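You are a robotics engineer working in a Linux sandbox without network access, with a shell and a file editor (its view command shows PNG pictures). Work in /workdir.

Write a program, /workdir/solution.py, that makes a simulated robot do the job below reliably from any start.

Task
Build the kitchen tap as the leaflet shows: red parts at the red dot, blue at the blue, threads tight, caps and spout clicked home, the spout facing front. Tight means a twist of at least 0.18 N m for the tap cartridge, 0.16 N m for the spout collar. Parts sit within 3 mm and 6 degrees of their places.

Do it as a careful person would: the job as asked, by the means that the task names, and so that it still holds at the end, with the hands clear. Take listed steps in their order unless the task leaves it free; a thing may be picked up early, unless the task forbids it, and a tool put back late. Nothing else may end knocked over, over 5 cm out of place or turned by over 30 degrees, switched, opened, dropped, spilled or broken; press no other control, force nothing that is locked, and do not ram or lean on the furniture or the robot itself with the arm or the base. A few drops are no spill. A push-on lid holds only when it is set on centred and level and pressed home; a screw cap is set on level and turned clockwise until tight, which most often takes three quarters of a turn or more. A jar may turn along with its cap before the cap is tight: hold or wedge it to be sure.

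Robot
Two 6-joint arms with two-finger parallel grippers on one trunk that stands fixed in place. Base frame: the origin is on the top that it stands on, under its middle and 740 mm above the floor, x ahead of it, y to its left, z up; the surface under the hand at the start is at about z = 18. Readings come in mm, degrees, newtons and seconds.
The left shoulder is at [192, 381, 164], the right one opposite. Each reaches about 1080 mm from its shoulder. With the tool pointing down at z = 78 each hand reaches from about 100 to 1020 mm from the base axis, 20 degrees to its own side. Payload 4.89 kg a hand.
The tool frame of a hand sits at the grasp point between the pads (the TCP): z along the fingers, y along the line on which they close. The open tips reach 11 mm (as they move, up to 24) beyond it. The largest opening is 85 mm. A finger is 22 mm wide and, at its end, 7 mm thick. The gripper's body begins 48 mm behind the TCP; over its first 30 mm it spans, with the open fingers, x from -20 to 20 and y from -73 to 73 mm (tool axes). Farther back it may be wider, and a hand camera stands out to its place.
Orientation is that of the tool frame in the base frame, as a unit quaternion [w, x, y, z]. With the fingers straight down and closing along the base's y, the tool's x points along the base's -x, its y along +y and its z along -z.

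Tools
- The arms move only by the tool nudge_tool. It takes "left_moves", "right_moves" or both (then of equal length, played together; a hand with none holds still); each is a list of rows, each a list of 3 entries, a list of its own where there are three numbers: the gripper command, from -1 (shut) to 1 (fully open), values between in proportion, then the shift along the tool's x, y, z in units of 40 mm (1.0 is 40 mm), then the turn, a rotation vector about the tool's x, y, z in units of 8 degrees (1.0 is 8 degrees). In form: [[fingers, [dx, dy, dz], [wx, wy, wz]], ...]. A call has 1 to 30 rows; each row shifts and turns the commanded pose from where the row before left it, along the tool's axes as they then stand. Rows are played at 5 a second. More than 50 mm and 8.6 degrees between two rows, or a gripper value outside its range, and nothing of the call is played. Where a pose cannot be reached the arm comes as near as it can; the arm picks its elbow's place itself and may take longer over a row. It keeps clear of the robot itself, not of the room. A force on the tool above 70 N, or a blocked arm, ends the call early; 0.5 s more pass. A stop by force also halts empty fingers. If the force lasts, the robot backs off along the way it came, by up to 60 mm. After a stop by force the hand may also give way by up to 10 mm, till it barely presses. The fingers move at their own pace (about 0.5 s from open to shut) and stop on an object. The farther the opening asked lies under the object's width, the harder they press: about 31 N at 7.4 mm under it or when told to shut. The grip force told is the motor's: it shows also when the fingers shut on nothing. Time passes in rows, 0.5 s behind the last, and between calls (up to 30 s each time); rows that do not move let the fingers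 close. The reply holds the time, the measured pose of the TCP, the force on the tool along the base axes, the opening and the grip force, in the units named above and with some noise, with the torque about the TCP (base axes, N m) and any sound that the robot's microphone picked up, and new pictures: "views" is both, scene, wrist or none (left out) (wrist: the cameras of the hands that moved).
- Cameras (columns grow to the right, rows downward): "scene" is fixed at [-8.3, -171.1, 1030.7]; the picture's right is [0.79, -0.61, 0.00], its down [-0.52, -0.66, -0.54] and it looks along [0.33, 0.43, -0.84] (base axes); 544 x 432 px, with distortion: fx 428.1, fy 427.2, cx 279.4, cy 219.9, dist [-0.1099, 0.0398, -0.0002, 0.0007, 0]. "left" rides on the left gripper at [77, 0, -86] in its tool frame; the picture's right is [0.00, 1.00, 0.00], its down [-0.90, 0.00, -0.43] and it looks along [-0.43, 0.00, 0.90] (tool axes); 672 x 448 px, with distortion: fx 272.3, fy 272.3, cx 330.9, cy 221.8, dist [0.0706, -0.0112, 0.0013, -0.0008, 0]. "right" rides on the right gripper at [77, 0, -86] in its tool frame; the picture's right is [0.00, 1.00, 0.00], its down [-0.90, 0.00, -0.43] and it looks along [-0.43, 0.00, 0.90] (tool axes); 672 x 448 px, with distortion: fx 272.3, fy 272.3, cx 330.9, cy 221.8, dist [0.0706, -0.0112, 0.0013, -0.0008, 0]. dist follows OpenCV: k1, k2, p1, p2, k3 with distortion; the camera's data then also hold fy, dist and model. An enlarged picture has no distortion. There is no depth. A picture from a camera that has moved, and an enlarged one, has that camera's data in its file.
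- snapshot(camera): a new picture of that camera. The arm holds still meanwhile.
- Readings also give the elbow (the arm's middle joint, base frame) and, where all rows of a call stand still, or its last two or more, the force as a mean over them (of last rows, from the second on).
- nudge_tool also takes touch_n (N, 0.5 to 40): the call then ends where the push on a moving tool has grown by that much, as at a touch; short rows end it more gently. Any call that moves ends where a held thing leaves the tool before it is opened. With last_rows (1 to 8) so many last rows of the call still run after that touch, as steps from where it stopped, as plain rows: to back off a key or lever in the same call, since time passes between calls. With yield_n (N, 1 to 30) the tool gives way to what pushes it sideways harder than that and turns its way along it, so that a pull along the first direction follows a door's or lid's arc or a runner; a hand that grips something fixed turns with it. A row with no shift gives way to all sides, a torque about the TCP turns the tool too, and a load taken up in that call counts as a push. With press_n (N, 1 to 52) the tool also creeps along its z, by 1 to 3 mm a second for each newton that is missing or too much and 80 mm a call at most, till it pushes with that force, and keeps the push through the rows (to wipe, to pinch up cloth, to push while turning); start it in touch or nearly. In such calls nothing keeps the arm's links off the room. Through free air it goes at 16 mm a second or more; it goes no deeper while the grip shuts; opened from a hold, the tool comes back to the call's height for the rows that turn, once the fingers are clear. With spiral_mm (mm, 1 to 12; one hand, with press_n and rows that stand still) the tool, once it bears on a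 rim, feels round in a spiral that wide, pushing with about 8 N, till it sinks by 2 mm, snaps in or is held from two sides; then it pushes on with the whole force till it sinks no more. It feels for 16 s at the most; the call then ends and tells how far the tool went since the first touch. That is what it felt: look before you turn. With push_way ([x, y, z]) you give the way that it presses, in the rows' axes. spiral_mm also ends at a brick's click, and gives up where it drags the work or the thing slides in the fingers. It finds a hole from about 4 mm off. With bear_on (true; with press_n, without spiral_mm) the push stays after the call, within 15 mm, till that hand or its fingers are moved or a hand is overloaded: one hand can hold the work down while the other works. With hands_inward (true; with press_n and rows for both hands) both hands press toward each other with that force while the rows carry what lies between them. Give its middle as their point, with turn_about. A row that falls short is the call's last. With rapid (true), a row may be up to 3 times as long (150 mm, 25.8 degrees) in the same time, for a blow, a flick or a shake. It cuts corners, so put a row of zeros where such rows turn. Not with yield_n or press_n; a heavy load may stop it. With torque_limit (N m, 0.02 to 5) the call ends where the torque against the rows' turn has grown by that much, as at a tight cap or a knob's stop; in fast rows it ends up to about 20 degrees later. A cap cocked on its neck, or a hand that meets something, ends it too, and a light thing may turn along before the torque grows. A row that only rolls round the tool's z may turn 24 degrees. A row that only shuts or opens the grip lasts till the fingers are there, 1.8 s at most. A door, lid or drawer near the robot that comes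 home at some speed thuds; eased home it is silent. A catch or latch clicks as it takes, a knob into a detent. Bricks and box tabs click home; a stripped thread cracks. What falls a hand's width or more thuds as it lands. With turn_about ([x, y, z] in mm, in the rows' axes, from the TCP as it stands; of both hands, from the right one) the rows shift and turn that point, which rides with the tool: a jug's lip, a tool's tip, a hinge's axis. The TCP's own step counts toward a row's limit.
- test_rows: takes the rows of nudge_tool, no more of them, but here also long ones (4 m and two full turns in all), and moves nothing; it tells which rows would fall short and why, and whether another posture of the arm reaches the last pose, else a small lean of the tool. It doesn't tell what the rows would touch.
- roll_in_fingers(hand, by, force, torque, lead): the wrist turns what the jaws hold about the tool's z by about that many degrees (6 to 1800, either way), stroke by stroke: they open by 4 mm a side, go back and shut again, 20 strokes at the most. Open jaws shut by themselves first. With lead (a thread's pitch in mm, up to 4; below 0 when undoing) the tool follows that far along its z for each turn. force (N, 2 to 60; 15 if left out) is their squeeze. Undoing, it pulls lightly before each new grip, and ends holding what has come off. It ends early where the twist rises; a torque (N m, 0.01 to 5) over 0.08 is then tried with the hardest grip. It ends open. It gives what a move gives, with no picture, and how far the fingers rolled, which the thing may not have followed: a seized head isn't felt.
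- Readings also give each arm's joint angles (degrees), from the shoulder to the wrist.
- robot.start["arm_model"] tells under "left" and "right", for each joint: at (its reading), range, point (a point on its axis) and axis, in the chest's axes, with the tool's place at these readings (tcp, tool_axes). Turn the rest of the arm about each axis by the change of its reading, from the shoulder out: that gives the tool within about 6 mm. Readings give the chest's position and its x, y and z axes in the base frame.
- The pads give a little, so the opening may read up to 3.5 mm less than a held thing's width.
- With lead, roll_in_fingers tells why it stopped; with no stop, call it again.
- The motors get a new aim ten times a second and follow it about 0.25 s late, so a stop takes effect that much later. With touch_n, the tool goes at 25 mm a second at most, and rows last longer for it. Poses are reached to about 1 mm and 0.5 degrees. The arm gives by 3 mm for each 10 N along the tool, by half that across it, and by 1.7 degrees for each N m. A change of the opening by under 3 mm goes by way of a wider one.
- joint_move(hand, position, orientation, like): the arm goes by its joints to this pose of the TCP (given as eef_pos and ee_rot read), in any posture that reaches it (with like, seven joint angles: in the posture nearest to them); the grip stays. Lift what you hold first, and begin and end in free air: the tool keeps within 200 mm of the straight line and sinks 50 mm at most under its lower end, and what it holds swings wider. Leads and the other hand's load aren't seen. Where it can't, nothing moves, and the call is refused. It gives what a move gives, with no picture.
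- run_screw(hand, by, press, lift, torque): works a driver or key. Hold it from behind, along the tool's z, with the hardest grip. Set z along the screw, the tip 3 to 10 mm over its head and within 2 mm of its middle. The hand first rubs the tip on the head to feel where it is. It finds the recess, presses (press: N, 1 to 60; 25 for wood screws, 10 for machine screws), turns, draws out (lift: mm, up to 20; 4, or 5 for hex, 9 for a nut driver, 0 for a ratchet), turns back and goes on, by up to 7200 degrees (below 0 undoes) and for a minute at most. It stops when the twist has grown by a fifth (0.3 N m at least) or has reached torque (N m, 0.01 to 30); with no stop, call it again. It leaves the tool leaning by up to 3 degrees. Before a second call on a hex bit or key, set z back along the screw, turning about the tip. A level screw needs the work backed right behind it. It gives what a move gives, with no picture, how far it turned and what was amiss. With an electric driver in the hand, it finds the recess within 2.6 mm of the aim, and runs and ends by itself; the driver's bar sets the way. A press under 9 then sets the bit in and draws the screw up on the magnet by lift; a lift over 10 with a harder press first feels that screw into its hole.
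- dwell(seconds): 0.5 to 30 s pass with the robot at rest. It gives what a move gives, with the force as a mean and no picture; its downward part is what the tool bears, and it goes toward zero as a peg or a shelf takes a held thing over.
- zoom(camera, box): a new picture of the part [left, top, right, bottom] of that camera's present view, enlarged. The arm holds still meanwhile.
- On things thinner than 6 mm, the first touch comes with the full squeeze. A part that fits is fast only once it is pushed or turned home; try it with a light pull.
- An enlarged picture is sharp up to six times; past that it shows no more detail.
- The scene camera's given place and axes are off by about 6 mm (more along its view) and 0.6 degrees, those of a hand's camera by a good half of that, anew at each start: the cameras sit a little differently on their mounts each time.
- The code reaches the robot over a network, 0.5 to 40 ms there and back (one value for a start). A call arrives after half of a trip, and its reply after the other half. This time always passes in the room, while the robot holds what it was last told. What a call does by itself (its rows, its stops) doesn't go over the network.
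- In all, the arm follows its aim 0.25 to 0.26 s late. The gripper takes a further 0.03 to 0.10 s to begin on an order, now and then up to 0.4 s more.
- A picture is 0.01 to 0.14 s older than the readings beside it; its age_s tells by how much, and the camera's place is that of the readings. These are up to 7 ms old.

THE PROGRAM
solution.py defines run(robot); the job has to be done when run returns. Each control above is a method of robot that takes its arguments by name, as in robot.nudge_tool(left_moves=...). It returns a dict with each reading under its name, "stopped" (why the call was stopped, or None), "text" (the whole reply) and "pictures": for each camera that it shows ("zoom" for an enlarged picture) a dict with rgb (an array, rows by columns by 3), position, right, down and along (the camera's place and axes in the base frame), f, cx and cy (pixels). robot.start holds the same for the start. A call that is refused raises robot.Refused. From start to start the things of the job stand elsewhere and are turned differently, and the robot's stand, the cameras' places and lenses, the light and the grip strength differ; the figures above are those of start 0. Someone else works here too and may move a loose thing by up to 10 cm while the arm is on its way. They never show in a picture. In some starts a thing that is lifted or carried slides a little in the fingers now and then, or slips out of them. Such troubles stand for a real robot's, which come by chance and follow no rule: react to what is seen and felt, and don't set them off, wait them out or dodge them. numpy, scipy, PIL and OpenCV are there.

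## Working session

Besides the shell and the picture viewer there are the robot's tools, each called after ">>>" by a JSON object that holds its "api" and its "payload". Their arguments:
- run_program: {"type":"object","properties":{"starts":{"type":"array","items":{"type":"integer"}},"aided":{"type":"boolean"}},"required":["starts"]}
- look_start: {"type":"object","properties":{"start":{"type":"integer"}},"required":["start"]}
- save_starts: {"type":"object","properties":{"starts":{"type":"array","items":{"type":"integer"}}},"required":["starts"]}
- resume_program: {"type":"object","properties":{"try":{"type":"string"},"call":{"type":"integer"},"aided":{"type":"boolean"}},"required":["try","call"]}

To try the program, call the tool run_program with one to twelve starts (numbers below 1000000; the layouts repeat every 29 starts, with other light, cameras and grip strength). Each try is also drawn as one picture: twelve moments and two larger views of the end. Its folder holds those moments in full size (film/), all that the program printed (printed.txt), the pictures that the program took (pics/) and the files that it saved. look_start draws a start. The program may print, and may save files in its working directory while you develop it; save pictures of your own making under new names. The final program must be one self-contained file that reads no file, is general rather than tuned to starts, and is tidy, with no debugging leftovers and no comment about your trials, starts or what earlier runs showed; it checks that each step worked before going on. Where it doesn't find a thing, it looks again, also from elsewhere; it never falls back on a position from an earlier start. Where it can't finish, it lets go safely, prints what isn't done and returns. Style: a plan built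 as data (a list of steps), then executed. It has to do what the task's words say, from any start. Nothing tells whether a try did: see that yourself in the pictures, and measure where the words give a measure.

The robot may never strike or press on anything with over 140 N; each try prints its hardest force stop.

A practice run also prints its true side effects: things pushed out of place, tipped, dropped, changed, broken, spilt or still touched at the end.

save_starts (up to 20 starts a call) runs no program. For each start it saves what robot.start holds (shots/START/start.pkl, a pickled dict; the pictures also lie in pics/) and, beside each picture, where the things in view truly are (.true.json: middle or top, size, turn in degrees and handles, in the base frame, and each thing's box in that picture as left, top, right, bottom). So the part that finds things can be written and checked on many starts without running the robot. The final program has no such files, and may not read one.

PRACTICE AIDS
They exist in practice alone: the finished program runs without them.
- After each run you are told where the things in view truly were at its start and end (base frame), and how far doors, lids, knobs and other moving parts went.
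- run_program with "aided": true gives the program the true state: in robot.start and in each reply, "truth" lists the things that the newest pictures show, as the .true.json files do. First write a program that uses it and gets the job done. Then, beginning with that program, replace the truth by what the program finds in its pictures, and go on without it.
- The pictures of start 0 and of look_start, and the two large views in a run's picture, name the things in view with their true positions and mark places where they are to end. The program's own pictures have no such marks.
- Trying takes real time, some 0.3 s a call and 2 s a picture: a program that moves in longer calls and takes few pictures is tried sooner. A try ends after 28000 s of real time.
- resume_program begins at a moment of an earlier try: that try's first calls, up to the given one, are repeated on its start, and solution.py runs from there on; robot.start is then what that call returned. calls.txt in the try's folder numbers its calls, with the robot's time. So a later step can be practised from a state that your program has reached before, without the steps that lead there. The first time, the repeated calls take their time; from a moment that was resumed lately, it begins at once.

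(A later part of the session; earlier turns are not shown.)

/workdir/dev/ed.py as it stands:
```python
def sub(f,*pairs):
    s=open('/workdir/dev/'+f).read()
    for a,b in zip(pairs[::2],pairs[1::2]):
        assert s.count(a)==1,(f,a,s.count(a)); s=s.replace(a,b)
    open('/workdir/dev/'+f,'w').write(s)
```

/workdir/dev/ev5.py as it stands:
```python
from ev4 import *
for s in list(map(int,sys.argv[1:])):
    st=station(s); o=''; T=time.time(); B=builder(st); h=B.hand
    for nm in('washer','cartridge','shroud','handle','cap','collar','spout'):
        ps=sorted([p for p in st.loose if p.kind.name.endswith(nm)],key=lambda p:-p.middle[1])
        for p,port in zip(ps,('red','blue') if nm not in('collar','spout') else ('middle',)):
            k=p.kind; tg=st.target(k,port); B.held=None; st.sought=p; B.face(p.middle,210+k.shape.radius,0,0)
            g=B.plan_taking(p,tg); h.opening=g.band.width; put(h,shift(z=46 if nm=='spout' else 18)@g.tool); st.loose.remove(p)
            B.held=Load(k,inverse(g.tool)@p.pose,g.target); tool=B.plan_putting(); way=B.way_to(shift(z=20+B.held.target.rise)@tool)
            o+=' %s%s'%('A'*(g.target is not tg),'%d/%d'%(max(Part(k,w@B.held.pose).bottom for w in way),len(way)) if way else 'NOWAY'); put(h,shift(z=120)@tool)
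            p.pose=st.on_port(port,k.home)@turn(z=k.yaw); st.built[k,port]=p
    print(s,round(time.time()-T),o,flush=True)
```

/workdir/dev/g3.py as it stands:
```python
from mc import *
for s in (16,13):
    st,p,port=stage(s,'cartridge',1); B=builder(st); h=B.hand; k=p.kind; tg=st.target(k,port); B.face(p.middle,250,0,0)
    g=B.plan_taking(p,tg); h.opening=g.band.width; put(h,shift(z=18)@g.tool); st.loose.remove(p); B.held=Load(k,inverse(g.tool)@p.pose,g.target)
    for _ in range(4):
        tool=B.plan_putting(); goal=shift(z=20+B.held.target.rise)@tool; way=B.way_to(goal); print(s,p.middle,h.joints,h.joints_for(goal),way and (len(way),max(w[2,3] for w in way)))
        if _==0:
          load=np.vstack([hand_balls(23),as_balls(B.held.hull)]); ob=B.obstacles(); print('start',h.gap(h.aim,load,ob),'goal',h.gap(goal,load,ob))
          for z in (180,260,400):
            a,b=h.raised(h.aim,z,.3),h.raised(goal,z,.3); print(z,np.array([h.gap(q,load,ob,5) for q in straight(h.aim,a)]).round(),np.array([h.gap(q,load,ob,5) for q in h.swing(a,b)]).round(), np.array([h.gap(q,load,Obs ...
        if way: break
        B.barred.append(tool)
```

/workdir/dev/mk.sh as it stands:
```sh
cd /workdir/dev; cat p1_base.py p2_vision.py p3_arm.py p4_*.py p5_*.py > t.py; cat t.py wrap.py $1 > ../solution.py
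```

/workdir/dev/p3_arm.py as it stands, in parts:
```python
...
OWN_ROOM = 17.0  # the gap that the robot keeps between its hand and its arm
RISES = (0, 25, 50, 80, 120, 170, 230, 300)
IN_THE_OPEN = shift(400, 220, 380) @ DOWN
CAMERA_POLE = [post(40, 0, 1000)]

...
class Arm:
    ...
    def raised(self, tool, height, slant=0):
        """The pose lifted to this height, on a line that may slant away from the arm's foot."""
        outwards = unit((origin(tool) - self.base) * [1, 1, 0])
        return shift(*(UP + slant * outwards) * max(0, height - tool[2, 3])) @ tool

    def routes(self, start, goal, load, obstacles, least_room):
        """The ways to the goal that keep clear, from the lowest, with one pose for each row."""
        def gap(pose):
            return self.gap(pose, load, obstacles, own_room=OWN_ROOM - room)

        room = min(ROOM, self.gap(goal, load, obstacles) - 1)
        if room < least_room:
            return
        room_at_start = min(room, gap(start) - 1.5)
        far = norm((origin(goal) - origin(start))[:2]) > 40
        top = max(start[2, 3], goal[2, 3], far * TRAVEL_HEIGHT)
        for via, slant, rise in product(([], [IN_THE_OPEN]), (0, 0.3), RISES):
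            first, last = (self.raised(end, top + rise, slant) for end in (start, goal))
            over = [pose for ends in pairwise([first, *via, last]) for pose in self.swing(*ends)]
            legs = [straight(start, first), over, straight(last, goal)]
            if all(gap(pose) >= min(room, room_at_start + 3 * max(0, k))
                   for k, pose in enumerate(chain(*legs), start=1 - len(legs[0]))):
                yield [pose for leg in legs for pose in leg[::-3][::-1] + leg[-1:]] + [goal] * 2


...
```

```bash
cd /workdir/dev; cat p4_parts.py
```

```text
# ---------------------------------------------------------------------------------------------
# The parts, and what is known of the work station
# ---------------------------------------------------------------------------------------------

Thread = namedtuple("Thread", "pitch torque")
ANY_LEAN = (-180, 180)


def tilted(tilts, step=30, rolls=(0,)):
    """Turns that tilt z by these angles towards all sides, about a step apart."""
    return [turn(z=yaw) @ turn(y=tilt) @ turn(z=roll) for tilt in tilts for roll in rolls
            for yaw in np.linspace(0, 360, 2 + int(359 / step * np.sin(np.radians(tilt))))[:-1]]


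UPRIGHT, TOPPLED = tilted([0]), tilted([40, 140, 180], 45) + tilted([90], 20)


@dataclass(frozen=True, eq=False)
class Band:
    """A stretch of a part, between two heights, on which the pads may close."""
    width: float
    low: float
    high: float
    tips: float = None  # how low the finger tips may be; without it the band is not for fitting
    yaws: tuple = (0,)  # how the hand may be turned about the part, apart from its symmetry
    leans: tuple = (-100, 100)  # how far it may lean from the part's axis
    x: float = 0  # the band's distance from the part's axis
    squeeze: float = 8  # how much narrower than the band the fingers are asked to close
    bite: float = 4  # how far from the pads' edges the band should be
    graze: float = 0  # how much closer than usual the tips may come to what is under the part


@dataclass(frozen=True, eq=False)
class Kind:
    """A kind of part. Its heights on the tap: just clear of it, pushed on, and fully home."""
    name: str
    shape: Shape
    bands: list
    entry: float
    seat: float
    home: float
    rests: list  # how it usually lies
    odd_rests: list  # how else it may lie after a fall
    aside: tuple = (0, 90, 180)  # the tilts with which it may be laid aside
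    yaw: float = 0  # how it is turned on the tap
    ledge: float = PORT_TOP  # the height at which the finger tips would meet the tap
    push: float = 6
    thread: Thread = None
    sure: float = 0.66  # how well it has to match from close by
    least_tilt: float = 3  # a smaller tilt cannot be told from none

    def turns(self, step=15.0):
        """Turns about its axis that leave the part unchanged; a step apart if it is round."""
        return np.arange(0, 360, self.shape.period or step)


def cartridge_kind(colour):
    bands = [Band(23, 35, 42, tips=34), Band(8, 52, 62, tips=44.5), Band(30, 20, 22, leans=ANY_LEAN)]
    return Kind(f"{colour} cartridge", cartridge_shape(colour), bands, entry=103, seat=90.4,
                home=82.7, rests=tilted([0, 77, 100], 12), odd_rests=tilted([30, 55, 125]),
                aside=(0, 77, 100), thread=Thread(pitch=2, torque=0.26), sure=0.55)


def cap_kind(colour):
    bands = [Band(20.5, 5, 12, tips=3.5), Band(20.5, 3, 12, leans=ANY_LEAN)]
    return Kind(f"{colour} cap", cap_shape(colour), bands, entry=159, seat=146.3, home=146.3,
                rests=UPRIGHT, odd_rests=TOPPLED, ledge=144, push=14)


WASHER = Kind("washer", washer_shape(),
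              [Band(31.6, 0.5, 2.5, tips=-2.5, squeeze=5),
               Band(31.6, 0.5, 0.5, tips=-0.7, leans=(-30, 30), squeeze=3.5, bite=1, graze=2.5)],
              entry=104.1, seat=100, home=100, rests=UPRIGHT,
              odd_rests=tilted([35, 65]) + tilted([90], 14), aside=(0,), push=3, least_tilt=10)
SHROUD = Kind("shroud", shroud_shape(), [Band(39, 8, 17, tips=6.5), Band(39, 4, 14, leans=ANY_LEAN)],
              entry=159, seat=104, home=104, rests=UPRIGHT, odd_rests=TOPPLED)
HANDLE = Kind("handle", handle_shape(),
              [Band(58, 6, 12, tips=3.5), Band(33, 6, 12, tips=3.5, yaws=(45,), leans=(-10, 10)),
               Band(58, 8, 10, leans=ANY_LEAN)],
              entry=159, seat=129.5, home=129.5, rests=tilted([0], rolls=range(0, 90, 10)),
              odd_rests=tilted([35, 70], 45, rolls=(0, 45)), aside=(0, 70, 180), yaw=45)
COLLAR = Kind("collar", collar_shape(), [Band(41.5, 9, 17, tips=7.5), Band(41.5, 4, 14, leans=ANY_LEAN)],
              entry=108, seat=100.3, home=94.3, rests=UPRIGHT, odd_rests=TOPPLED,
              thread=Thread(pitch=1.5, torque=0.24))
SPOUT = Kind("spout", spout_shape(),
             [Band(21, 181, 185, tips=171, x=41),  # over its centre of mass
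              *(Band(21, low, low + 20, tips=low - 1, yaws=(90, 270), leans=(-100, 20))
                for low in (100, 70)),
              *(Band(21, low, low + 20, yaws=(90, 270), leans=ANY_LEAN) for low in (90, 60, 30))],
             entry=146, seat=112, home=112, rests=[], odd_rests=[], yaw=180, push=16, sure=0.46)
STEM = stem_shape()
CARTRIDGE = {colour: cartridge_kind(colour) for colour in ("red", "blue")}
CAP = {colour: cap_kind(colour) for colour in ("red", "blue")}
PORTS = {"red": PORT_OFFSET, "blue": -PORT_OFFSET, "middle": 0.0}

# A kind comes before those that could be mistaken for a piece of it.
SEARCH_ORDER = [*CARTRIDGE.values(), COLLAR, HANDLE, WASHER, SHROUD, *CAP.values()]


@dataclass(eq=False)
class Part:
    kind: Kind
    pose: np.ndarray

    @property
    def middle(self):
        return carry(self.pose, self.kind.shape.middle)

    @property
    def hull(self):
        return carry(self.pose, self.kind.shape.hull)

    @property
    def bottom(self):
        return self.hull[:, 2].min()

    @property
    def solids(self):
        return placed(self.pose, self.kind.shape.solids)

    def surroundings(self, margin):
        return around(self.middle, self.kind.shape.radius + margin)


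def resting(kind, pose, floor):
    """The pose set down on the floor, if there is one; a slight tilt is taken for none."""
    shape, axis = kind.shape, pose[:3, 2]
    if kind is WASHER and axis[2] < 0:  # it is the same from both sides
        axis = -axis
    tilt = angle_between(axis, UP)
    if tilt < kind.least_tilt:
        axes = turn(z=heading(pose[:3, 0]) if shape.period else 0)
    else:
        axes = pose if shape.period else turn(z=heading(axis)) @ turn(y=tilt)
    pose = shape.centred(carry(pose, shape.middle), axes)
    return pose if floor is None else shape.set_down(pose, floor)


# Where a part is to be put: the poses that will do, the length of the way down to them, the height
# at which the finger tips would be stopped, and the port, if it is on the tap.
Target = namedtuple("Target", "seats rise ledge port", defaults=(0, BOARD_TOP, None))
ASIDE = Target(seats=[])


class Station:
    """Where the tap stands, which parts lie loose, and which are on the tap."""

    def __init__(self, tap, robot_solids):
        self.tap, self.robot_solids, self.loose, self.built = tap, robot_solids, [], {}
        self.sought = None  # the part that the hand last went to take

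    def on_port(self, port, height):
        return self.tap @ shift(0, PORTS[port], height)

    def target(self, kind, port):
        seats = [self.on_port(port, kind.seat) @ turn(z=kind.yaw + yaw) for yaw in kind.turns()]
        return Target(seats, kind.entry - kind.seat, kind.ledge, port)

    def in_holder(self, yaw):
        """The pose of the spout that stands in its holder, where it leans towards its outlet."""
        return shift(*carry(self.tap, SPOUT_HOLDER)) @ turn(z=yaw) @ turn(y=2.3)

    def loose_of(self, kind):
        return [part for part in self.loose if part.kind is kind]

    def askew(self, kind, port):
        """The loose parts of this kind that lie on the port without sitting right."""
        return [part for part in self.loose_of(kind) if part.bottom > DOT_TOP
                and norm((part.middle - origin(self.on_port(port, 0)))[:2]) < kind.shape.radius]

    def forget(self, *kinds):
        self.loose = [part for part in self.loose if part.kind not in kinds]

    def solids(self, without=None, fixtures=FIXTURES):
        parts = [part for part in [*self.loose, *self.built.values()] if part is not without]
        return sum((part.solids for part in parts), placed(self.tap, fixtures))

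    def leaflets(self):
        """The leaflets, as near as they may stand; the hand may nudge them off the sought part."""
        for nearer in range(LEAFLET_PLAY, -1, -2):
            solids = placed(self.tap @ shift(-nearer), LEAFLETS)
            if not self.sought or Obstacles(solids).gap(as_balls(self.sought.hull)) > NUDGE:
                break
        return solids

    def takes_in(self, places):
        """Which of these places are in the area where loose parts are looked for."""
        x, y, _ = carry(inverse(self.tap), places).T
        return (y > -450) & (y < 520) & (x > -400) & (x < 300)

    def may_rest(self, places, floor):
        """At which of these places the middle of a part could be that lies on this floor."""
        over_floor = places * [1, 1, 0] + (floor + 2) * UP
        borne = abs(Obstacles(placed(self.tap, SUPPORTS)).distances(over_floor).min(0) - 2) < 1.5
        taken = Obstacles(self.solids(fixtures=UPRIGHTS) + self.robot_solids)
        return borne & (taken.distances(places).min(0) > 4) & self.takes_in(places)

    def free_spots(self, count):
        """The places on the board that have the most room round them."""
        places = carry(self.tap, BOARD_GRID)
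        things = Obstacles(self.solids(fixtures=UPRIGHTS + BLOCK + PEGS))
        room = things.distances(places + 20 * UP).min(0)
        for _ in range(count):
            spot = places[np.argmax(room)]
            room = np.minimum(room, norm(places - spot, axis=1) / 3)
            yield spot

    def asides(self, part):
        """Targets at which the part could be laid aside."""
        kind = part.kind
        if kind is SPOUT:
            yield Target([self.in_holder(yaw) for yaw in range(-120, -30, 20)], PLUG_LENGTH)
            for axes in tilted([90], 45, rolls=(90, 270)):
                pose = kind.shape.centred(carry(self.tap, BESIDE_BOARD), axes)
                yield Target([kind.shape.set_down(pose, 0)], ledge=0)
            return
        for tilt, spot, yaw in product(kind.aside, self.free_spots(3), range(180, 540, 60)):
            if abs(tilt - tilt_of(part.pose)) < 115 and (tilt or yaw == 180):
                pose = kind.shape.centred(spot, turn(z=yaw) @ turn(y=tilt))
                yield Target([kind.shape.set_down(pose @ turn(z=roll), BOARD_TOP)
                              for roll in kind.turns()])


# ---------------------------------------------------------------------------------------------
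# Planning how to take a part and how to set it down
# ---------------------------------------------------------------------------------------------

HOVER = 80.0  # how far the hand stands back from a part to look at it
LEAST_GAP, GOOD_GAP = 1.2, 6.0
GRASP_PLAY, LEAST_PLAY, RELEASE_PLAY = 13.0, 7.0, 9.0  # how much wider than a part the fingers open

Hold = namedtuple("Hold", "cost band tool")
Grasp = namedtuple("Grasp", "cost band tool opening target")
Placing = namedtuple("Placing", "cost tool")


def cheapest(*choices):
    return min(choices, key=lambda choice: choice.cost)


def tip_poses(band, lean):
    """Where the middle of the finger tips could be, in the part's frame, with the hand leaning."""
    leaning, side = turn(y=lean) @ DOWN, -1 if lean < 0 else 1
    if band.tips is None:
        return [shift(z=(band.low + band.high) / 2) @ leaning @ shift(x, 0, depth)
                for x in (0, -4, 4, -7, 7) for depth in (3.5, 7)]
    return [shift(side * overhang, 0, band.tips) @ leaning @ shift(side * PAD_HALF)
            for overhang in (11, 9, 7, 5, 3, 1, -0.5, -2, -3.5, -5, -7)]


def holds(band, leans):
    """Poses of the tool in the part's frame in which the pads cover the band well."""
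    line = np.linspace((0, 0, band.low), (0, 0, band.high), 7)
    least, most = band.leans
    for tips in chain(*(tip_poses(band, lean) for lean in leans if least <= lean <= most)):
        x, _, z = carry(inverse(tips), line).T
        cover = np.clip(np.minimum(PAD_HALF - abs(x), -z) / band.bite, 0, 1).mean()
        if cover > 0.6:
            cost = 20 * (1 - cover) + 1.5 * max(0, 7 + z.mean()) + abs(x.mean()) / 2
            tool = shift(band.x) @ tips @ shift(z=-tip_reach(band.width))
            for yaw in band.yaws:
                yield Hold(cost + 130 / band.width + 6 * band.graze, band, turn(z=yaw) @ tool)


def lean_cost(tool):
    lean = np.degrees(np.arccos(np.clip(-tool[2, 2], -1, 1)))
    return lean / 10 + (lean / 15) ** 2


class Planner:
    """Weighs poses of the hand among the solids round it; barred poses have been found wanting."""

    def __init__(self, hand, obstacles, barred):
        self.hand, self.obstacles, self.barred = hand, obstacles, barred

    def strain(self, tool):
        """A cost that favours an upright hand, an unturned wrist and the hand's present turn."""
        joints = self.hand.joints_for(tool)
        if joints is None or any(alike(tool, pose, 15) for pose in self.barred):
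            return np.inf
        return lean_cost(tool) + abs(joints[5]) / 60 + 2 * (not alike(tool, self.hand.aim, 200))

    def crowding(self, stations):
        """A cost that grows as the hand, in these (pose, opening), comes closer to things."""
        least = GOOD_GAP
        for tool, opening in stations:
            least = min(least, self.hand.gap(tool, hand_balls(opening), self.obstacles))
            if least < LEAST_GAP:
                return np.inf
        return (GOOD_GAP - least) ** 2 / 2 + GOOD_GAP - least

    def placing(self, target, held, width):
        """The best pose of the tool that brings the held part down on the target."""
        tips = list(product((-PAD_HALF, PAD_HALF), (-width / 2, width / 2), [tip_reach(width)]))
        tools = [shift(z=max(0, target.ledge - carry(tool, tips)[:, 2].min())) @ tool
                 for tool in (seat @ inverse(held) for seat in target.seats)]
        best = Placing(np.inf, None)
        for strain, tool in sorted(zip(map(self.strain, tools), tools), key=lambda pair: pair[0]):
            if strain + 1 < best.cost:
                way = [shift(z=up) @ tool for up in np.linspace(3, target.rise + HOVER, 4)]
                way.append(way[0] @ shift(z=-PAD_LENGTH))
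                crowding = self.crowding((pose, round(width + RELEASE_PLAY)) for pose in way)
                best = cheapest(best, Placing(strain + crowding, tool))
        return best

    def taking(self, tool, band, opening, itself):
        """The crowding in coming in to this pose of the tool, closing on the band and lifting."""
        raised = shift(z=band.graze) @ tool
        lift = [(shift(z=up) @ raised, band.width) for up in (0, 30, 60)]
        approach = [(raised @ shift(z=-back), opening) for back in (0, 12, 25, 50, HOVER)]
        if itself.gap(carry_balls(tool, hand_balls(opening))) < 0.3:
            return np.inf
        return self.crowding(lift[:1] + approach + lift[1:])

    def grasps(self, part, bands, targets):
        """For each target that allows it, the best way to take the part by one of the bands."""
        leans = {side * lean for lean in (5, 15, *range(0, 180, 10), round(tilt_of(part.pose)))
                 for side in (-1, 1)}
        turned = [part.pose @ turn(z=yaw) for yaw in part.kind.turns(step=7.5)]
        poses = [(hold, pose @ hold.tool)
                 for band in bands for hold in holds(band, leans) for pose in turned]
        rated = [(hold.cost + self.strain(tool), hold, tool)
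                 for hold, tool in poses if tool[2, 2] < -0.4]
        options = sorted(((cost + GRASP_PLAY - play, hold, tool, hold.band.width + play)
                          for cost, hold, tool in rated for play in (GRASP_PLAY, LEAST_PLAY)),
                         key=lambda option: option[0])
        itself, takings = Obstacles(part.solids), {}
        for target in targets:
            placings, best = {}, Grasp(np.inf, None, None, None, target)
            for k, (least_cost, hold, tool, opening) in enumerate(options):
                to_come = placings.get(id(hold)) or lean_cost(target.seats[0] @ hold.tool)
                if least_cost + to_come + 1 >= best.cost:
                    continue
                if k not in takings:
                    takings[k] = least_cost + self.taking(tool, hold.band, opening, itself)
                if takings[k] < best.cost:
                    if id(hold) not in placings:
                        placing = self.placing(target, inverse(hold.tool), hold.band.width)
                        placings[id(hold)] = placing.cost
                    cost = takings[k] + placings[id(hold)]
                    best = cheapest(best, Grasp(cost, hold.band, tool, opening, target))
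            if best.band:
                yield best
```

```bash
cd /workdir/dev; sed -n 1,340p p5_task.py
```

```text
# ---------------------------------------------------------------------------------------------
# Getting about and finding things
# ---------------------------------------------------------------------------------------------

PARKING = {"left": shift(-260, 720, 420) @ turn(z=140) @ DOWN, "right": shift(300, -680, 420) @ DOWN}
LOOKOUTS = [(380, 320), (420, 0), (380, 640), (620, 320), (420, -250)]

# Viewpoints are given by distance, pitch and yaw.
OVERVIEW = (480, 10, 0)
CALIBRATION_VIEWS = [(240, 0, 0), (260, 30, 75), (250, 45, 35), (250, 45, -35), (260, 30, -75)]
SURVEY_VIEWS = [(545, 12, 0), (500, 20, 55), (500, 20, -55)]
WIDE_VIEWS = [(420, 25, 80), (420, 25, -80)]

FAINT, LIKELY, CLEAR = 0.25, 0.36, 0.66  # grades of a match
SLACK, SLACK_ANGLE = 2.3, 3.5  # how far a fitted part may seem to be from its place


class Scout:
    """Moves the working hand about and keeps track of where things are."""

    def __init__(self, robot, wanted):
        self.hand, self.idle_hand = Hand("right", robot), Hand("left", robot)
        self.wanted = wanted  # (kind, port) for each part of the tap
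        self.station = None
        self.held = None  # the part in the fingers, with its pose in the tool frame
        self.upset = set()  # the kinds of which a part may have toppled

    def obstacles(self, without=None):
        """What the working arm has to keep clear of."""
        robot = CAMERA_POLE + swollen(self.idle_hand.trunk(self.idle_hand.joints), OWN_ROOM)
        if not self.station:
            return Obstacles(robot + BENCH)
        return Obstacles(robot + self.station.solids(without) + self.station.leaflets())

    def way_to(self, goal, onward=(), least_room=0.1):
        """A clear way to the goal from which the onward poses are in reach, or None."""
        hand, load = self.hand, [hand_balls(round(self.hand.width))]
        load.append(as_balls(self.held.hull) if self.held else hand_balls(round(hand.opening)))
        ways = hand.routes(hand.aim, goal, np.vstack(load), self.obstacles(), least_room)
        return next((way for way in islice(ways, 0, 5, 2) if hand.reaches([*way, *onward])), None)

    def go_to_look(self, stands):
        """Goes, with open fingers, to the first of these poses that there is a way to."""
        self.hand.opening = FULL_OPENING
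        for stand in stands:
            way = self.way_to(stand, least_room=ROOM / 2)
            if way:
                return self.hand.follow(way)
        raise OutOfSight("the camera cannot be brought to see the place")

    def face(self, target, distance, pitch, yaw):
        """Points the camera at the target, from this side or from the nearest that is open."""
        detours = product((1, 1.25), (0, -12, 12, -24), (0, 30, -30, 60, -60, 100, -100))
        self.go_to_look(self.hand.aimed_at(target, farther * distance, pitch + tip, yaw + swivel)
                        for farther, tip, swivel in detours)

    def look_round(self, part, margin):
        """Two slanting views of a part, from sides that are open and take little travel."""
        hand, views = self.hand, []
        blockers = Obstacles(self.station.solids(without=part))
        stands = [hand.aimed_at(part.middle, 190 + part.kind.shape.radius, pitch, yaw)
                  for pitch in (45, 30) for yaw in range(0, 360, 20)]

        def bearing(stand):
            return hand.eye_at(stand) - part.middle

        def cost(stand):
            hidden = blockers.hide(part.hull[::3], hand.eye_at(stand)).mean()
            apart = angle_between(bearing(stand), bearing(hand.aim)) if views else 0
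            return (hand.travel(stand) + 500 * hidden - 8 * angle_between(bearing(stand), UP)
                    - 50 * min(apart, 50))

        for _ in range(2):
            self.go_to_look(sorted(stands, key=cost))
            views.append(hand.look(part.surroundings(margin)))
            note("  from", heading(bearing(hand.aim)), angle_between(bearing(hand.aim), UP), hand.joints)
        return views

    def use_hand(self, name="left"):
        """Goes on with this hand, after parking the other one."""
        if self.hand.name != name:
            self.go_to_look([PARKING[self.hand.name]])
            self.hand, self.idle_hand = self.idle_hand, self.hand

    def find_tap(self):
        for x, y in LOOKOUTS:
            self.face((x, y, BOARD_TOP), 580, 10, 0)
            view = self.hand.look(list(product((x - 230, x + 140), (y - 380, y + 380), [DOT_TOP])))
            matches = ranked(spot_tap(view))
            if matches:
                robot_solids = CAMERA_POLE + self.hand.foot + self.idle_hand.foot
                self.station = Station(matches[0].pose, robot_solids)
                return
        raise Trouble("the tap's body is not in sight")

    def balance_colours(self):
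        """Finds the colour cast of the hand's camera, judging by the board."""
        board = carry(self.station.tap, BOARD_GRID)
        self.face(board.mean(0), *OVERVIEW)
        self.hand.cast += self.hand.look(board).cast(board, "board")

    def look_at_holder(self):
        """Looks whether the spout stands in its holder, and how it is turned."""
        station = self.station
        station.forget(SPOUT)
        above = carry(station.tap, SPOUT_HOLDER + 100 * UP)
        self.face(above, 420, 15, -30)
        view = self.hand.look(around(above, 140))
        guesses = [Match(view.likeness(SPOUT.shape, pose[None])[0], pose)
                   for pose in map(station.in_holder, range(0, 360, 6))]
        match = ranked(fit([view], SPOUT.shape, guess.pose, (4, 4, 1, 0.5, 0.5, 4), station.solids())
                       for guess in ranked(guesses)[:3])[0]
        note("spout", match.score, heading(match.pose[:3, 0]))
        if match.score > LIKELY:
            station.loose.append(Part(SPOUT, station.in_holder(heading(match.pose[:3, 0]))))

    def calibrate(self):
        """Finds out exactly how the camera sits on the hand and where the tap is."""
        hand, station = self.hand, self.station
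        tap, given_mount, sightings = station.tap, hand.mount, []
        marked = [*product((-65, -15), (-112, 112), [DOT_TOP]), (25, 0, THREAD_TOP)]
        for viewpoint in [OVERVIEW, *CALIBRATION_VIEWS]:
            self.face(carry(tap, (-30, 0, DOT_TOP)), *viewpoint)
            view = hand.look(carry(tap, marked))
            for shape, place in LANDMARKS:
                pose, blockers = tap @ shift(*place), placed(tap, DECK + SIDE_PORTS)
                match = fit([view], shape, pose, (3, 3, 5, 0, 0, 0), blockers,
                            frame=along(origin(pose), view.eye), rounds=16)
                if match.score > CLEAR:
                    seen = carry(inverse(view.camera), origin(match.pose))
                    sightings.append((view.tool, place, seen[:2] / seen[2]))
            if sightings:
                hand.mount, tap, misses = solve_mount(sightings, given_mount, station.tap)
        if len(sightings) < 9 or np.median(misses) > 0.4:
            raise Trouble("the camera could not be calibrated on the tap")
        station.tap = tap
        note("calibrated", len(sightings), np.median(misses), misses.max(), origin(station.tap), heading(station.tap[:3, 0]))

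    def survey(self, viewpoint):
        """Looks over the work station for the parts that are not on the tap, and gives the views."""
        station, views = self.station, []
        missing = Counter(kind for kind, port in self.wanted if (kind, port) not in station.built)
        if missing[SPOUT] and not station.loose_of(SPOUT):
            self.look_at_holder()
        for side in (-1, 1):
            self.face(carry(station.tap, (30, side * 190, BOARD_TOP)), *viewpoint)
            for xs in ((-120, 170), (-360, -70)):
                corners = list(product(xs, (-40 * side, 420 * side), [BOARD_TOP]))
                views.append(self.hand.look(carry(station.tap, corners)))
        station.forget(*SEARCH_ORDER)
        for kind in filter(missing.get, SEARCH_ORDER):
            count = missing[kind]
            for match in search(views, kind.shape, kind.rests, USUAL_FLOORS, station, count + 3):
                part = Part(kind, match.pose)
                if (len(station.loose_of(kind)) < count and match.score > LIKELY
                        and all(norm(part.middle - other.middle) > 14 for other in station.loose)):
                    station.loose.append(part)
                    note("  seen", kind.name, match.score, part.middle, tilt_of(part.pose))
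        return views

    def measure(self, part, views):
        """Corrects the pose of a loose part, and tells whether the views really show it."""
        kind, station = part.kind, self.station
        blockers, holder = station.solids(without=part), carry(station.tap, SPOUT_HOLDER)
        if kind is SPOUT and norm(origin(part.pose) - holder) < 8:
            match = fit(views, kind.shape, part.pose, (2, 2, 1, 0.5, 0.5, 3), blockers)
            pose = station.in_holder(heading(origin(match.pose @ on_arch(150)) - holder))
        else:
            floor = next((floor for floor in FLOORS if abs(floor - part.bottom) < 2), None)
            spread = kind.shape.spread * [1, 1, 0.6 if floor is None else 0.12, 1, 1, 0.6]
            match = fit(views, kind.shape, part.pose, spread, blockers, floor)
            pose = resting(kind, match.pose, floor)
        note("measure", kind.name, match.score, carry(match.pose, kind.shape.middle), tilt_of(match.pose), match.floor)
        if match.score > kind.sure:
            part.pose = pose
        return match.score > kind.sure

    def study(self, part):
        """Close views that show the part, whose pose is corrected."""
        kind, shape = part.kind, part.kind.shape
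        self.face(part.middle, 210 + shape.radius, 0, 0)
        views, blockers = [self.hand.look(part.surroundings(15))], self.station.solids(without=part)
        if kind not in self.upset and self.measure(part, views):
            axis = fit_either_way(views, shape, part.pose, blockers).pose[:3, 2]
            if kind is WASHER or axis @ part.pose[:3, 2] > 0:
                return views
        views += self.look_round(part, 25)
        turns = tilted(range(0, 181, 18), 18, {HANDLE: (0, 30, 60), SPOUT: ()}.get(kind, (0,)))
        guesses = [part.pose, *(shape.centred(part.middle, axes) for axes in turns)]
        rough = fit_any(views, shape, guesses, (4, 4, 5), blockers)
        part.pose = fit_either_way(views, shape, rough.pose, blockers).pose
        note("study", kind.name, rough.score, tilt_of(rough.pose), part.middle, tilt_of(part.pose))
        if not self.measure(part, views):
            raise OutOfSight("it is not there")
        return views

    def trace_spout(self, view, place):
        """The best match for the spout, if the patch of brass seen at this place is its plug."""
        shape, blockers = SPOUT.shape, self.station.solids(fixtures=SUPPORTS)
        views = [view]
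        for viewpoint in WIDE_VIEWS:
            self.face(place, *viewpoint)
            views.append(self.hand.look(around(place, 1.5 * shape.radius)))
        plug, taken = shift(*crossing(views, "brass", place)), Obstacles(blockers)

        def best(piece, poses, scatter):
            free = [pose for pose in poses if taken.gap(as_balls(carry(pose, piece.hull))) > -12]
            if not free:
                raise OutOfSight("there is no room for the spout")
            return fit_any(views, piece, free, scatter, blockers)

        turns = tilted(range(26, 147, 8), 6)
        stem = best(STEM, [plug @ axes @ shift(z=PLUG_LENGTH / 2) for axes in turns], 3)
        note("stem", origin(plug), stem.score, origin(stem.pose), stem.pose[:3, 2])
        return best(shape, [stem.pose @ turn(z=roll) for roll in range(0, 360, 4)], 1)

    def suspects(self, kind, views):
        """Matches for a part of this kind that lies in an unusual way or place."""
        if kind is SPOUT:
            for view in views:
                for place in filter(self.station.takes_in, spots(view, "brass", BOARD_TOP)):
                    with suppress(OutOfSight):
                        yield self.trace_spout(view, place)
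        else:
            rests = kind.rests + kind.odd_rests
            yield from search(views, kind.shape, rests, FLOORS, self.station, 16)[:6]

    def candidates(self, kind, near):
        """Loose parts that may be of this kind: those known, then those that surveys turn up."""
        station = self.station
        for viewpoint in [None, *SURVEY_VIEWS]:
            views = self.survey(viewpoint) if viewpoint else []
            yield from sorted(station.loose_of(kind), key=lambda part: norm(part.middle - near))
            for match in self.suspects(kind, views):
                note("  suspect", kind.name, match.score, carry(match.pose, kind.shape.middle), tilt_of(match.pose))
                if match.score > FAINT:
                    station.loose.append(Part(kind, match.pose))
                    yield station.loose[-1]

    def find(self, kind, near):
        """A loose part of this kind, and the close views that show it."""
        searched = []
        for part in self.candidates(kind, near):
            if all(norm(part.middle - place) > 10 for place in searched):
                searched.append(part.middle)
                with suppress(OutOfSight):
                    return part, self.study(part)
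            self.station.loose.remove(part)
        raise Trouble(f"no {kind.name} is to be seen")

    def examine(self, kind, port):
        """The part of this kind on the port, or None. It counts as built if it sits straight."""
        station, shape = self.station, kind.shape
        home = station.on_port(port, kind.home) @ turn(z=kind.yaw)
        for part in station.askew(kind, port):
            station.loose.remove(part)
        expected = station.built.setdefault((kind, port), Part(kind, home))
        views = self.look_round(expected, 10 + (kind.entry - kind.home) / 2)
        del station.built[kind, port]
        guesses = [home @ shift(z=rise) @ turn(z=yaw) for yaw in range(0, shape.period or 1, 15)
                   for rise in np.arange(0, kind.entry - kind.home + 4, 8)]
        match = fit_any(views, shape, guesses, (1.5, 1.5, 3), station.solids())
        part, change = Part(kind, match.pose), inverse(home) @ match.pose
        note("examine", kind.name, match.score, origin(change), turn_vector(change))
        if match.score < kind.sure:
            return None
        off = max(norm(origin(change)[:2]), part.pose[2, 3] - kind.seat)
        if off < SLACK and tilt_of(change) < SLACK_ANGLE:
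            station.built[kind, port] = part
        else:
            station.loose.append(part)
        return part


# ---------------------------------------------------------------------------------------------
# Building
# ---------------------------------------------------------------------------------------------

LIGHT_PUSH = 3.0
LEAST_REACH = 230.0  # nearer than this to its own foot, an arm is in its own way
CLEAR_HEIGHT = 260.0  # above it the open fingers are not round any small part


@dataclass(eq=False)
class Load(Part):
    """A part in the fingers, with its pose in the tool frame."""
    target: Target


class Builder(Scout):
    """Takes the parts and fits them on the tap."""

    def __init__(self, robot, wanted):
        super().__init__(robot, wanted)
        self.barred = []  # poses of the tool that were out of reach or did not work

    def start_afresh(self):
        self.barred, self.hand.clicked = [], False

    def planner(self, without=None):
        return Planner(self.hand, self.obstacles(without), self.barred)

    def carried(self):
        return Part(self.held.kind, self.hand.pose @ self.held.pose)

    def go_before(self, tool, stand):
        """Goes to the stand, if there is a way there and on to the pose of the tool."""
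        way = self.way_to(stand, onward=[tool])
        if way:
            self.hand.follow(way)
        else:
            note("barred")
            self.barred.append(tool)
        return bool(way)

    def come_in(self, tool, way_in):
        """Feels its way in to the pose of the tool, from the given side."""
        self.barred.append(tool)
        self.hand.settle(shift(*(10 - HOVER) * way_in) @ tool)
        self.hand.slide(shift(*-4 * way_in) @ tool, touch=8)
        self.barred.pop()

    def grip(self, tool, band):
        hand = self.hand
        hand.settle(tool)
        hand.set_opening(band.width - band.squeeze)
        note("closed", hand.width, band.width, origin(inverse(hand.pose) @ tool), hand.read("ft_force"), hand.read("grip_force"))
        if not hand.gripping or abs(hand.width - band.width) > 3:
            self.barred.append(tool)
            raise Trouble("the fingers did not close on it")

    def plan_taking(self, part, target):
        """A grasp for the target, else for a spot where the part can be taken better, or None."""
        kind, planner = part.kind, self.planner(without=part)
        fitting = [band for band in kind.bands if band.tips is not None]

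        def direct(pose):
            return target.seats and list(planner.grasps(Part(kind, pose), fitting, [target]))
```

```bash
cd /workdir/dev; sed -n 341,670p p5_task.py
```

```text
        moves, spare = tee(planner.grasps(part, kind.bands, self.station.asides(part)))
        helpful = (grasp for grasp in moves if direct(grasp.target.seats[0]))
        return next(chain(direct(part.pose), helpful, spare), None)

    def make_way(self, part):
        """Picks up, to lay it aside, this part with the other hand or the part most in its way."""
        if norm((part.middle - self.hand.base)[:2]) < LEAST_REACH:
            self.use_hand(self.idle_hand.name)
            self.balance_colours()
            self.calibrate()
            return self.take(part.kind, part.middle, ASIDE)
        others = [other for other in self.station.loose if other.kind not in (WASHER, SPOUT)
                  and 0 < norm(other.middle - part.middle) < HOVER]
        if not others:
            raise Trouble("there is no way to take it")
        nearest = min(others, key=lambda other: norm(other.middle - part.middle))
        return self.take(nearest.kind, nearest.middle, ASIDE)

    def take(self, kind, near, target):
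        """Picks up a part of this kind for the target, or else what is in its way."""
        hand, looked = self.hand, False
        part, views = self.find(kind, near)
        self.station.sought = part
        for _ in range(12):
            grasp = self.plan_taking(part, target)
            if not grasp and target is ASIDE:
                raise Trouble("there is no way to take what lies beside it")
            if not grasp:
                return self.make_way(part)
            hand.opening, hover = grasp.opening, grasp.tool @ shift(z=-HOVER)
            note("grasp", grasp.cost, grasp.band.width, grasp.opening, 180 - tilt_of(grasp.tool), 180 - tilt_of(inverse(part.pose) @ grasp.tool), grasp.target is target)
            if looked and alike(hand.aim, hover, 12) and hand.reaches([grasp.tool]):
                break
            if self.go_before(grasp.tool, hover):
                looked = True
                if not self.measure(part, [*views, hand.look(part.surroundings(15))]):
                    raise Trouble("it is no longer where it was")
        else:
            raise Trouble("it is out of reach")
        if abs(hand.width - grasp.opening) > 2:
            hand.set_opening(grasp.opening)
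        self.come_in(grasp.tool, grasp.tool[:3, 2])
        self.grip(grasp.tool, grasp.band)
        off = origin(inverse(hand.pose) @ grasp.tool) * [1, 0, 1]
        hand.slide(shift(z=PLUG_LENGTH + 12 if kind is SPOUT else 18) @ hand.aim, touch=20)
        self.held = Load(kind, shift(*off) @ inverse(grasp.tool) @ part.pose, grasp.target)
        self.station.loose.remove(part)

    def check_hold(self):
        """Looks whether the part has slid or swung between the fingers."""
        hand, part = self.hand, self.carried()
        shape, views = part.kind.shape, [hand.look(part.surroundings(15))]
        pads, sight = hand.pose @ shift(z=tip_reach(hand.width) - 6), part.middle - views[0].eye

        def refit(pose, way, slide, drift, swing):
            sway, frame = 30 / shape.radius, pads @ turn(y=heading((way @ pads[:3, :3])[[2, 0]]))
            spread = (drift, 0.3, slide, sway / 3, sway * swing + 0.5, 0.5)
            return fit(views, shape, pose, spread, [], frame=frame)

        def moved(match, place=origin(pads)):
            return carry(match.pose @ inverse(part.pose), place) - place

        firm, sunk = refit(part.pose, sight, 0.1, 0.8, 1), refit(part.pose, UP, 4, 0.2, 3)
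        has_sunk = -moved(sunk)[2] > max(2, shape.radius / 20) and sunk.score > firm.score - 0.01
        match = loose = sunk if has_sunk else firm
        for far in (4, 10, 4, 2):
            loose = ranked([loose, refit(loose.pose, sight, far, far, far)])[0]
        note("in hand", part.kind.name, firm.score, moved(firm), sunk.score, moved(sunk), loose.score, moved(loose), tilt_of(inverse(part.pose) @ loose.pose))
        strayed = moved(loose, origin(part.pose)) - has_sunk * moved(sunk)
        if loose.score > match.score + 0.1 or norm(np.cross(strayed, unit(sight))) > 2.5:
            match = loose
        note("  chose", "firm" if match is firm else "sunk" if match is sunk else "loose")
        if not hand.gripping or match.score < LIKELY:
            raise Trouble("it is not to be seen between the fingers")
        self.held.pose = inverse(hand.pose) @ match.pose

    def plan_putting(self):
        """The pose of the tool for putting the held part down: aside, if not on its target."""
        held, planner = self.held, self.planner()
        for held.target in chain([held.target], self.station.asides(self.carried())):
            tool = planner.placing(held.target, held.pose, self.hand.width).tool
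            if tool is not None:
                return tool
        raise Trouble("there is no way to put it down")

    def bring_over(self):
        """Carries the held part to just above its target, and gives the pose to go down to."""
        hand, looked = self.hand, False
        for _ in range(12):
            tool = self.plan_putting()
            entry = shift(z=self.held.target.rise + 3) @ tool
            if looked and alike(hand.aim, shift(z=17) @ entry, 3):
                hand.settle(entry)
                return tool
            if self.go_before(tool, shift(z=17) @ entry):
                looked = True
                self.check_hold()
        raise Trouble("it cannot be brought to its place")

    def put_down(self):
        """Pushes the held part on its target, feeling round for the way in if need be."""
        hand, tool = self.hand, self.bring_over()
        kind, port = self.held.kind, self.held.target.port
        force = kind.push if port else LIGHT_PUSH

        def excess():
            return hand.pose[2, 3] - tool[2, 3]

        note("over", origin(self.carried().pose) - origin(self.held.target.seats[0]), 180 - tilt_of(hand.pose))
        hand.clicked = False
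        hand.press(force, excess())
        note("pressed", excess(), hand.clicked, hand.read("ft_force"))
        if port and excess() > SLACK and not hand.clicked:
            hand.creep(-UP, force, spiral_mm=round(1.5 * kind.shape.leeway))
            hand.press(force, excess())
            note("spiral", excess(), hand.clicked, hand.read("ft_force"))
        if excess() > 2 * SLACK and not hand.clicked:
            raise Trouble("it stopped short of its seat")
        if port and excess() < -4 * SLACK and not hand.clicked:
            raise Trouble("it missed its seat")
        if port:
            self.station.built[kind, port] = self.carried()
        else:
            self.station.loose.append(Part(kind, self.carried().pose))
            self.upset.add(kind)
        self.held = None

    def let_go(self):
        if self.hand.gripping:
            self.hand.set_opening(self.hand.width + RELEASE_PLAY)

    def back_off(self):
        """Lifts the hand. It lets go of what it does not carry, and gives up a load that sticks."""
        hand, load = self.hand, self.held
        hand.aim, self.held = hand.pose, None
        if load:
            hand.slide(shift(z=HOVER) @ hand.aim, touch=20)
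            self.held = load
        else:
            self.let_go()
            free = hand.aim @ shift(z=-PAD_LENGTH)
            above = hand.raised(free, hand.aim[2, 3] + HOVER)
            hand.follow(straight(hand.aim, free, stride=10) + straight(free, above))

    def reach_down(self, part, seats, opening):
        """Brings the open fingers straight down round a part on the tap, as if it had these poses."""
        hand, band = self.hand, part.kind.bands[0]
        held = inverse(shift(band.x, 0, band.tips + tip_reach(band.width)) @ DOWN)
        target = Target(seats, ledge=part.kind.ledge)
        tool = self.planner(without=part).placing(target, held, band.width).tool
        self.let_go()
        if tool is None or not alike(hand.pose, tool, 4):
            self.back_off()
            hand.opening = opening
            if tool is None or not self.go_before(tool, shift(z=HOVER) @ tool):
                raise Trouble("it is out of reach")
            self.come_in(tool, -UP)
        return tool

    def regrip(self, kind, port):
        """Takes hold of a part that sits on the tap."""
        part, band = self.station.built[kind, port], kind.bands[0]
        seat = origin(self.station.on_port(port, np.clip(part.pose[2, 3], kind.home, kind.seat)))
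        seats = [pose_of(seat, turn(z=heading(part.pose[:3, 0]) + yaw)) for yaw in kind.turns()]
        self.grip(self.reach_down(part, seats, band.width + GRASP_PLAY), band)

    def centre(self, washer, port):
        """Slides a washer from the port's rim into its recess by closing the fingers round it."""
        seat, width = self.station.on_port(port, WASHER.seat), WASHER.bands[0].width
        off = (washer.middle - origin(seat))[:2]
        seats = [pose_of(origin(seat), turn(z=heading(off) + side)) for side in (-90, 90)]
        self.hand.settle(self.reach_down(washer, seats, width + GRASP_PLAY + 2 * norm(off)))
        for play in (2 * norm(off) + 4, 1, RELEASE_PLAY):
            self.hand.set_opening(width + play)
            note("centre", self.hand.width, self.hand.read("grip_force"), self.hand.read("ft_force"))

    def set_on(self, kind, port):
        """Fetches a part and pushes it on its port, by way of the board if it has to."""
        if kind is WASHER and self.station.askew(kind, port):
            return self.centre(self.station.askew(kind, port)[0], port)
        for _ in range(4):
            if (kind, port) in self.station.built:
                return
            if not self.held:
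                self.use_hand("left")
                target = self.station.target(kind, port)
                self.take(kind, origin(target.seats[0]), target)
            self.put_down()
            if (kind, port) not in self.station.built:
                self.back_off()
        raise Trouble("it cannot be taken in a way that fits")

    def tighten(self, kind, port):
        hand, part = self.hand, self.station.built[kind, port]
        self.regrip(kind, port)
        hand.press(kind.push)
        for _ in range(4):
            before = hand.pose[2, 3]
            tight = hand.roll(*kind.thread)
            part.pose = shift(z=hand.pose[2, 3] - before) @ part.pose
            note("rolled", tight, part.pose[2, 3], hand.reading.get("fingers rolled"), hand.reading["stopped"])
            if tight:
                return
        raise Trouble("it does not become tight")

    def click_home(self, kind, port):
        """Presses harder if no click was heard yet; if there still is none, tries a light pull."""
        hand = self.hand
        if not hand.clicked:
            self.regrip(kind, port)
            hand.press(2 * kind.push)
            note("pressed harder", hand.clicked)
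        if not hand.clicked and hand.creep(UP, LIGHT_PUSH, rows=4) > SLACK:
            raise Trouble("it does not click home")

    def inspect(self, kind, port):
        """Steps back, looks whether the part is home, and turns it if it points the wrong way."""
        hand, station = self.hand, self.station
        for _ in range(3):
            if hand.opening < FULL_OPENING:
                self.back_off()
            part, home = self.examine(kind, port), station.on_port(port, kind.home)
            if (kind, port) not in station.built or abs(part.pose[2, 3] - kind.home) > SLACK:
                raise Trouble("it does not sit right")
            yaw = heading((inverse(home) @ part.pose)[:3, 0])
            part.pose = home @ turn(z=yaw)
            twist = wrapped(kind.yaw - yaw, kind.shape.period) if kind.shape.period else 0
            if abs(twist) < SLACK_ANGLE:
                return
            self.regrip(kind, port)
            hand.slide(home @ turn(z=twist) @ inverse(home) @ hand.aim, touch=15)
            part.pose = home @ turn(z=yaw + twist)
            hand.press(kind.push)
        raise Trouble("it cannot be turned the right way")

    def withdraw(self):
        self.face(carry(self.station.tap, (0, 0, PORT_TOP)), *OVERVIEW)

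    def recover(self, kind=None, port=None):
        """Brings the hand into the open after a failure, and looks how things stand now."""
        hand = self.hand
        hand.act("dwell", seconds=1)
        hand.aim = hand.pose
        if not hand.gripping:
            self.held = None
        among_parts = hand.opening < FULL_OPENING and hand.pose[2, 3] < CLEAR_HEIGHT
        if among_parts or (hand.gripping and not self.held):
            self.back_off()
        if kind and not self.held:
            self.upset.add(kind)
            if not self.examine(kind, port):
                self.station.forget(kind)

    def give_up(self):
        """Lays aside what the hand holds, and lifts the hand."""
        with suppress(Trouble):
            self.recover()
            if self.held:
                self.held.target = ASIDE
                self.put_down()
        with suppress(Trouble):
            if self.held:
                self.hand.press(LIGHT_PUSH, self.carried().bottom)
            self.held = None
            self.back_off()


def note(*words):
    pass


# ---------------------------------------------------------------------------------------------
# The plan
# ---------------------------------------------------------------------------------------------

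Step = namedtuple("Step", "title actions arguments", defaults=((),))


def fitting(kind, port, *fastening):
    actions = [Builder.set_on, *fastening, Builder.inspect]
    return Step(f"fit the {kind.name} at the {port} port", actions, (kind, port))


SIDES = ("red", "blue")
PLAN = [
    Step("park the idle hand", [Builder.use_hand]),
    Step("find the tap's body", [Builder.find_tap, Builder.balance_colours]),
    Step("calibrate the camera", [Builder.look_at_holder, Builder.calibrate]),
    *[fitting(WASHER, side) for side in SIDES],
    *[fitting(CARTRIDGE[side], side, Builder.tighten) for side in SIDES],
    *[fitting(SHROUD, side) for side in SIDES],
    *[fitting(HANDLE, side) for side in SIDES],
    *[fitting(CAP[side], side, Builder.click_home) for side in SIDES],
    fitting(COLLAR, "middle", Builder.tighten),
    fitting(SPOUT, "middle", Builder.click_home),
    *[Step(f"check the {side} handle", [Builder.inspect], (HANDLE, side)) for side in SIDES],
    Step("take the hand away", [Builder.withdraw]),
]
ATTEMPTS, REPEATS = 7, 3  # how often a step may fail in all, and in the same way


def carry_out(builder, step):
    """Tries the step until it works, and tells whether it did."""
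    builder.start_afresh()
    troubles = Counter()
    while troubles.total() < ATTEMPTS and REPEATS not in troubles.values():
        try:
            note("==", step.title)
            if troubles:
                builder.recover(*step.arguments)
            for action in step.actions:
                action(builder, *step.arguments)
            return True
        except Trouble as trouble:
            troubles[str(trouble)] += 1
            print(f"Attempt {troubles.total()} to {step.title}: {trouble}")
            note("TROUBLE", trouble)
    return False


def run(robot):
    builder = Builder(robot, {step.arguments for step in PLAN if step.arguments})
    for number, step in enumerate(PLAN):
        if not carry_out(builder, step):
            builder.give_up()
            print("Not done:", "; ".join(step.title for step in PLAN[number:]))
            return
    print("The tap is built.")
```

```bash
cd /workdir/dev; export OMP_NUM_THREADS=1; time python3 g3.py 0 2>&1 | cut -c1-400 | tail -30
```

```text
16 [83. 57. 38.] [ 64.05  -7.34 140.36 133.03  90.   -46.95] [ 29.27  -7.82 122.23 114.41  90.    -0.73] (18, np.float64(182.81250858502847))
start 5.525760604940572 goal 13.0
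180 [ 4.  2.  0. -1. -3. -4. -5. -6. -7.] [-1.  6. 10. 15. 22. 25. 25. 25. 25. 25. 25. 25. 25. 25. 25. 25. 25. 25. 25. 25. 25. 25. 25. 25. 25. 25. 25. 25. 22. 20. 20. 20. 20.] 25.0
260 [  4.   2.   0.  -2.  -3.  -4.  -6.  -7.  -8.  -9.  -7. -10. -12. -14. -16.] [-11.  -4.   3.  11.  19.  25.  25.  25.  25.  25.  25.  25.  25.  25.  25.  25.  25.  25.  25.  25.  25.  25.  25.  25.  25.  25.  25.  25.  25.  25.  25.  25.  25.] 25.0
400 [  4.   2.   0.  -1.  -3.  -4.  -6.  -7.  -8.  -9.  -6.  -9. -11. -14. -16. -17. -19. -20. -21. -21. -21. -20. -19. -18. -16. -15. -12.] [-19. -12.  -5.   2.   9.  15.  22.  25.  25.  25.  25.  25.  25.  25.  25.  25.  25.  25.  25.  25.  25.  25.  25.  25.  25.  25.  25.  25.  25.  25.  25.  25.  25.] 25.0
13 [176. 521.  38.] [-62.62 -39.17 153.08 103.48 107.16 -58.04] [-14.45 -15.78 123.19  87.41  89.81   0.52] None
start 7.1954806195438294 goal 13.0
180 [10. 16. 25. 25. 25. 25. 25. 25.] [25. 25. 25. 25. 25. 25. 25. 25. 25. 25. 25. 25. 25. 21. 16. 15. 15. 16. 21. 22. 20. 20. 20.] 25.0
260 [10. 18. 25. 25. 25. 25. 25. 25. 25. 25. 25. 25. 25. 25.] [25. 25. 25. 25. 25. 25. 25. 25. 25. 25. 25. 25. 25. 25. 25. 25. 25. 25. 25. 25. 25. 25. 25. 25.] 25.0
400 [10. 18. 25. 25. 25. 25. 25. 25. 25. 25. 25. 25. 25. 25. 25. 25. 25. 25. 25. 25. 25. 25. 25. 25. 25.] [25. 25. 25. 25. 25. 25. 25. 25. 25. 25. 25. 25. 25. 25. 25. 25. 25. 25. 25. 25. 25. 25. 25. 25. 25. 25. 25.] 25.0
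13 [176. 521.  38.] [-62.62 -39.17 153.08 103.48 107.16 -58.04] [-10.69 -14.76 122.55  88.11  93.64 -10.05] None
13 [176. 521.  38.] [-62.62 -39.17 153.08 103.48 107.16 -58.04] [-18.3  -17.57 124.49  87.3   86.02  11.01] None
13 [176. 521.  38.] [-62.62 -39.17 153.08 103.48 107.16 -58.04] [ -7.11 -14.5  122.63  89.5   97.4  -20.89] None
real	0m5.579s
user	0m5.518s
sys	0m0.043s
```

```bash
cd /workdir/dev; export OMP_NUM_THREADS=1; cat > e20.py <<'E'
from ed import sub
sub('p3_arm.py', '''        for via, slant, rise in product(([], [IN_THE_OPEN]), (0, 0.3), RISES):
            first, last = (self.raised(end, top + rise, slant) for end in (start, goal))
''', '''        for via, slants, rise in product(([], [IN_THE_OPEN]), SLANTS, RISES):
            first, last = map(self.raised, (start, goal), [top + rise] * 2, slants)
''', '''RISES = (0, 25, 50, 80, 120, 170, 230, 300)
''', '''RISES = (0, 25, 50, 80, 120, 170, 230, 300)
SLANTS = ((0, 0), (0.3, 0), (0, 0.3), (0.3, 0.3))  # of the way up and of the way down
''')
E
python3 e20.py; sh mk.sh; time python3 g3.py 0 2>&1 | grep -E '^(13|16) ' | cut -c1-300; time python3 ev5.py 13 16 22 26 28
```

```text
16 [83. 57. 38.] [ 64.05  -7.34 140.36 133.03  90.   -46.95] [ 29.27  -7.82 122.23 114.41  90.    -0.73] (18, np.float64(182.81250858502847))
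13 [176. 521.  38.] [-62.62 -39.17 153.08 103.48 107.16 -58.04] [-14.45 -15.78 123.19  87.41  89.81   0.52] None
13 [176. 521.  38.] [-62.62 -39.17 153.08 103.48 107.16 -58.04] [-10.69 -14.76 122.55  88.11  93.64 -10.05] None
13 [176. 521.  38.] [-62.62 -39.17 153.08 103.48 107.16 -58.04] [-18.3  -17.57 124.49  87.3   86.02  11.01] None
13 [176. 521.  38.] [-62.62 -39.17 153.08 103.48 107.16 -58.04] [ -7.11 -14.5  122.63  89.5   97.4  -20.89] None
13 22  129/13 130/13 123/14 NOWAY 182/12 182/11 184/12 186/12 180/12 183/14 153/13 177/39
16 19  128/27 129/13 128/15 124/18 179/11 179/12 180/12 180/18 184/12 182/12 129/11 164/26
22 21  138/11 129/13 187/28 127/16 185/12 181/11 182/16 188/13 299/34 180/11 187/18 163/26
26 29  128/29 129/13 123/21 A242/40 182/11 181/11 179/12 184/12 182/12 179/11 161/14 163/26
28 35  129/13 130/13 123/15 A204/34 181/12 182/12 187/13 188/13 180/27 183/11 180/17 177/39
real	0m6.718s
user	0m6.672s
sys	0m0.040s

real	2m5.703s
user	2m3.567s
sys	0m0.237s
```

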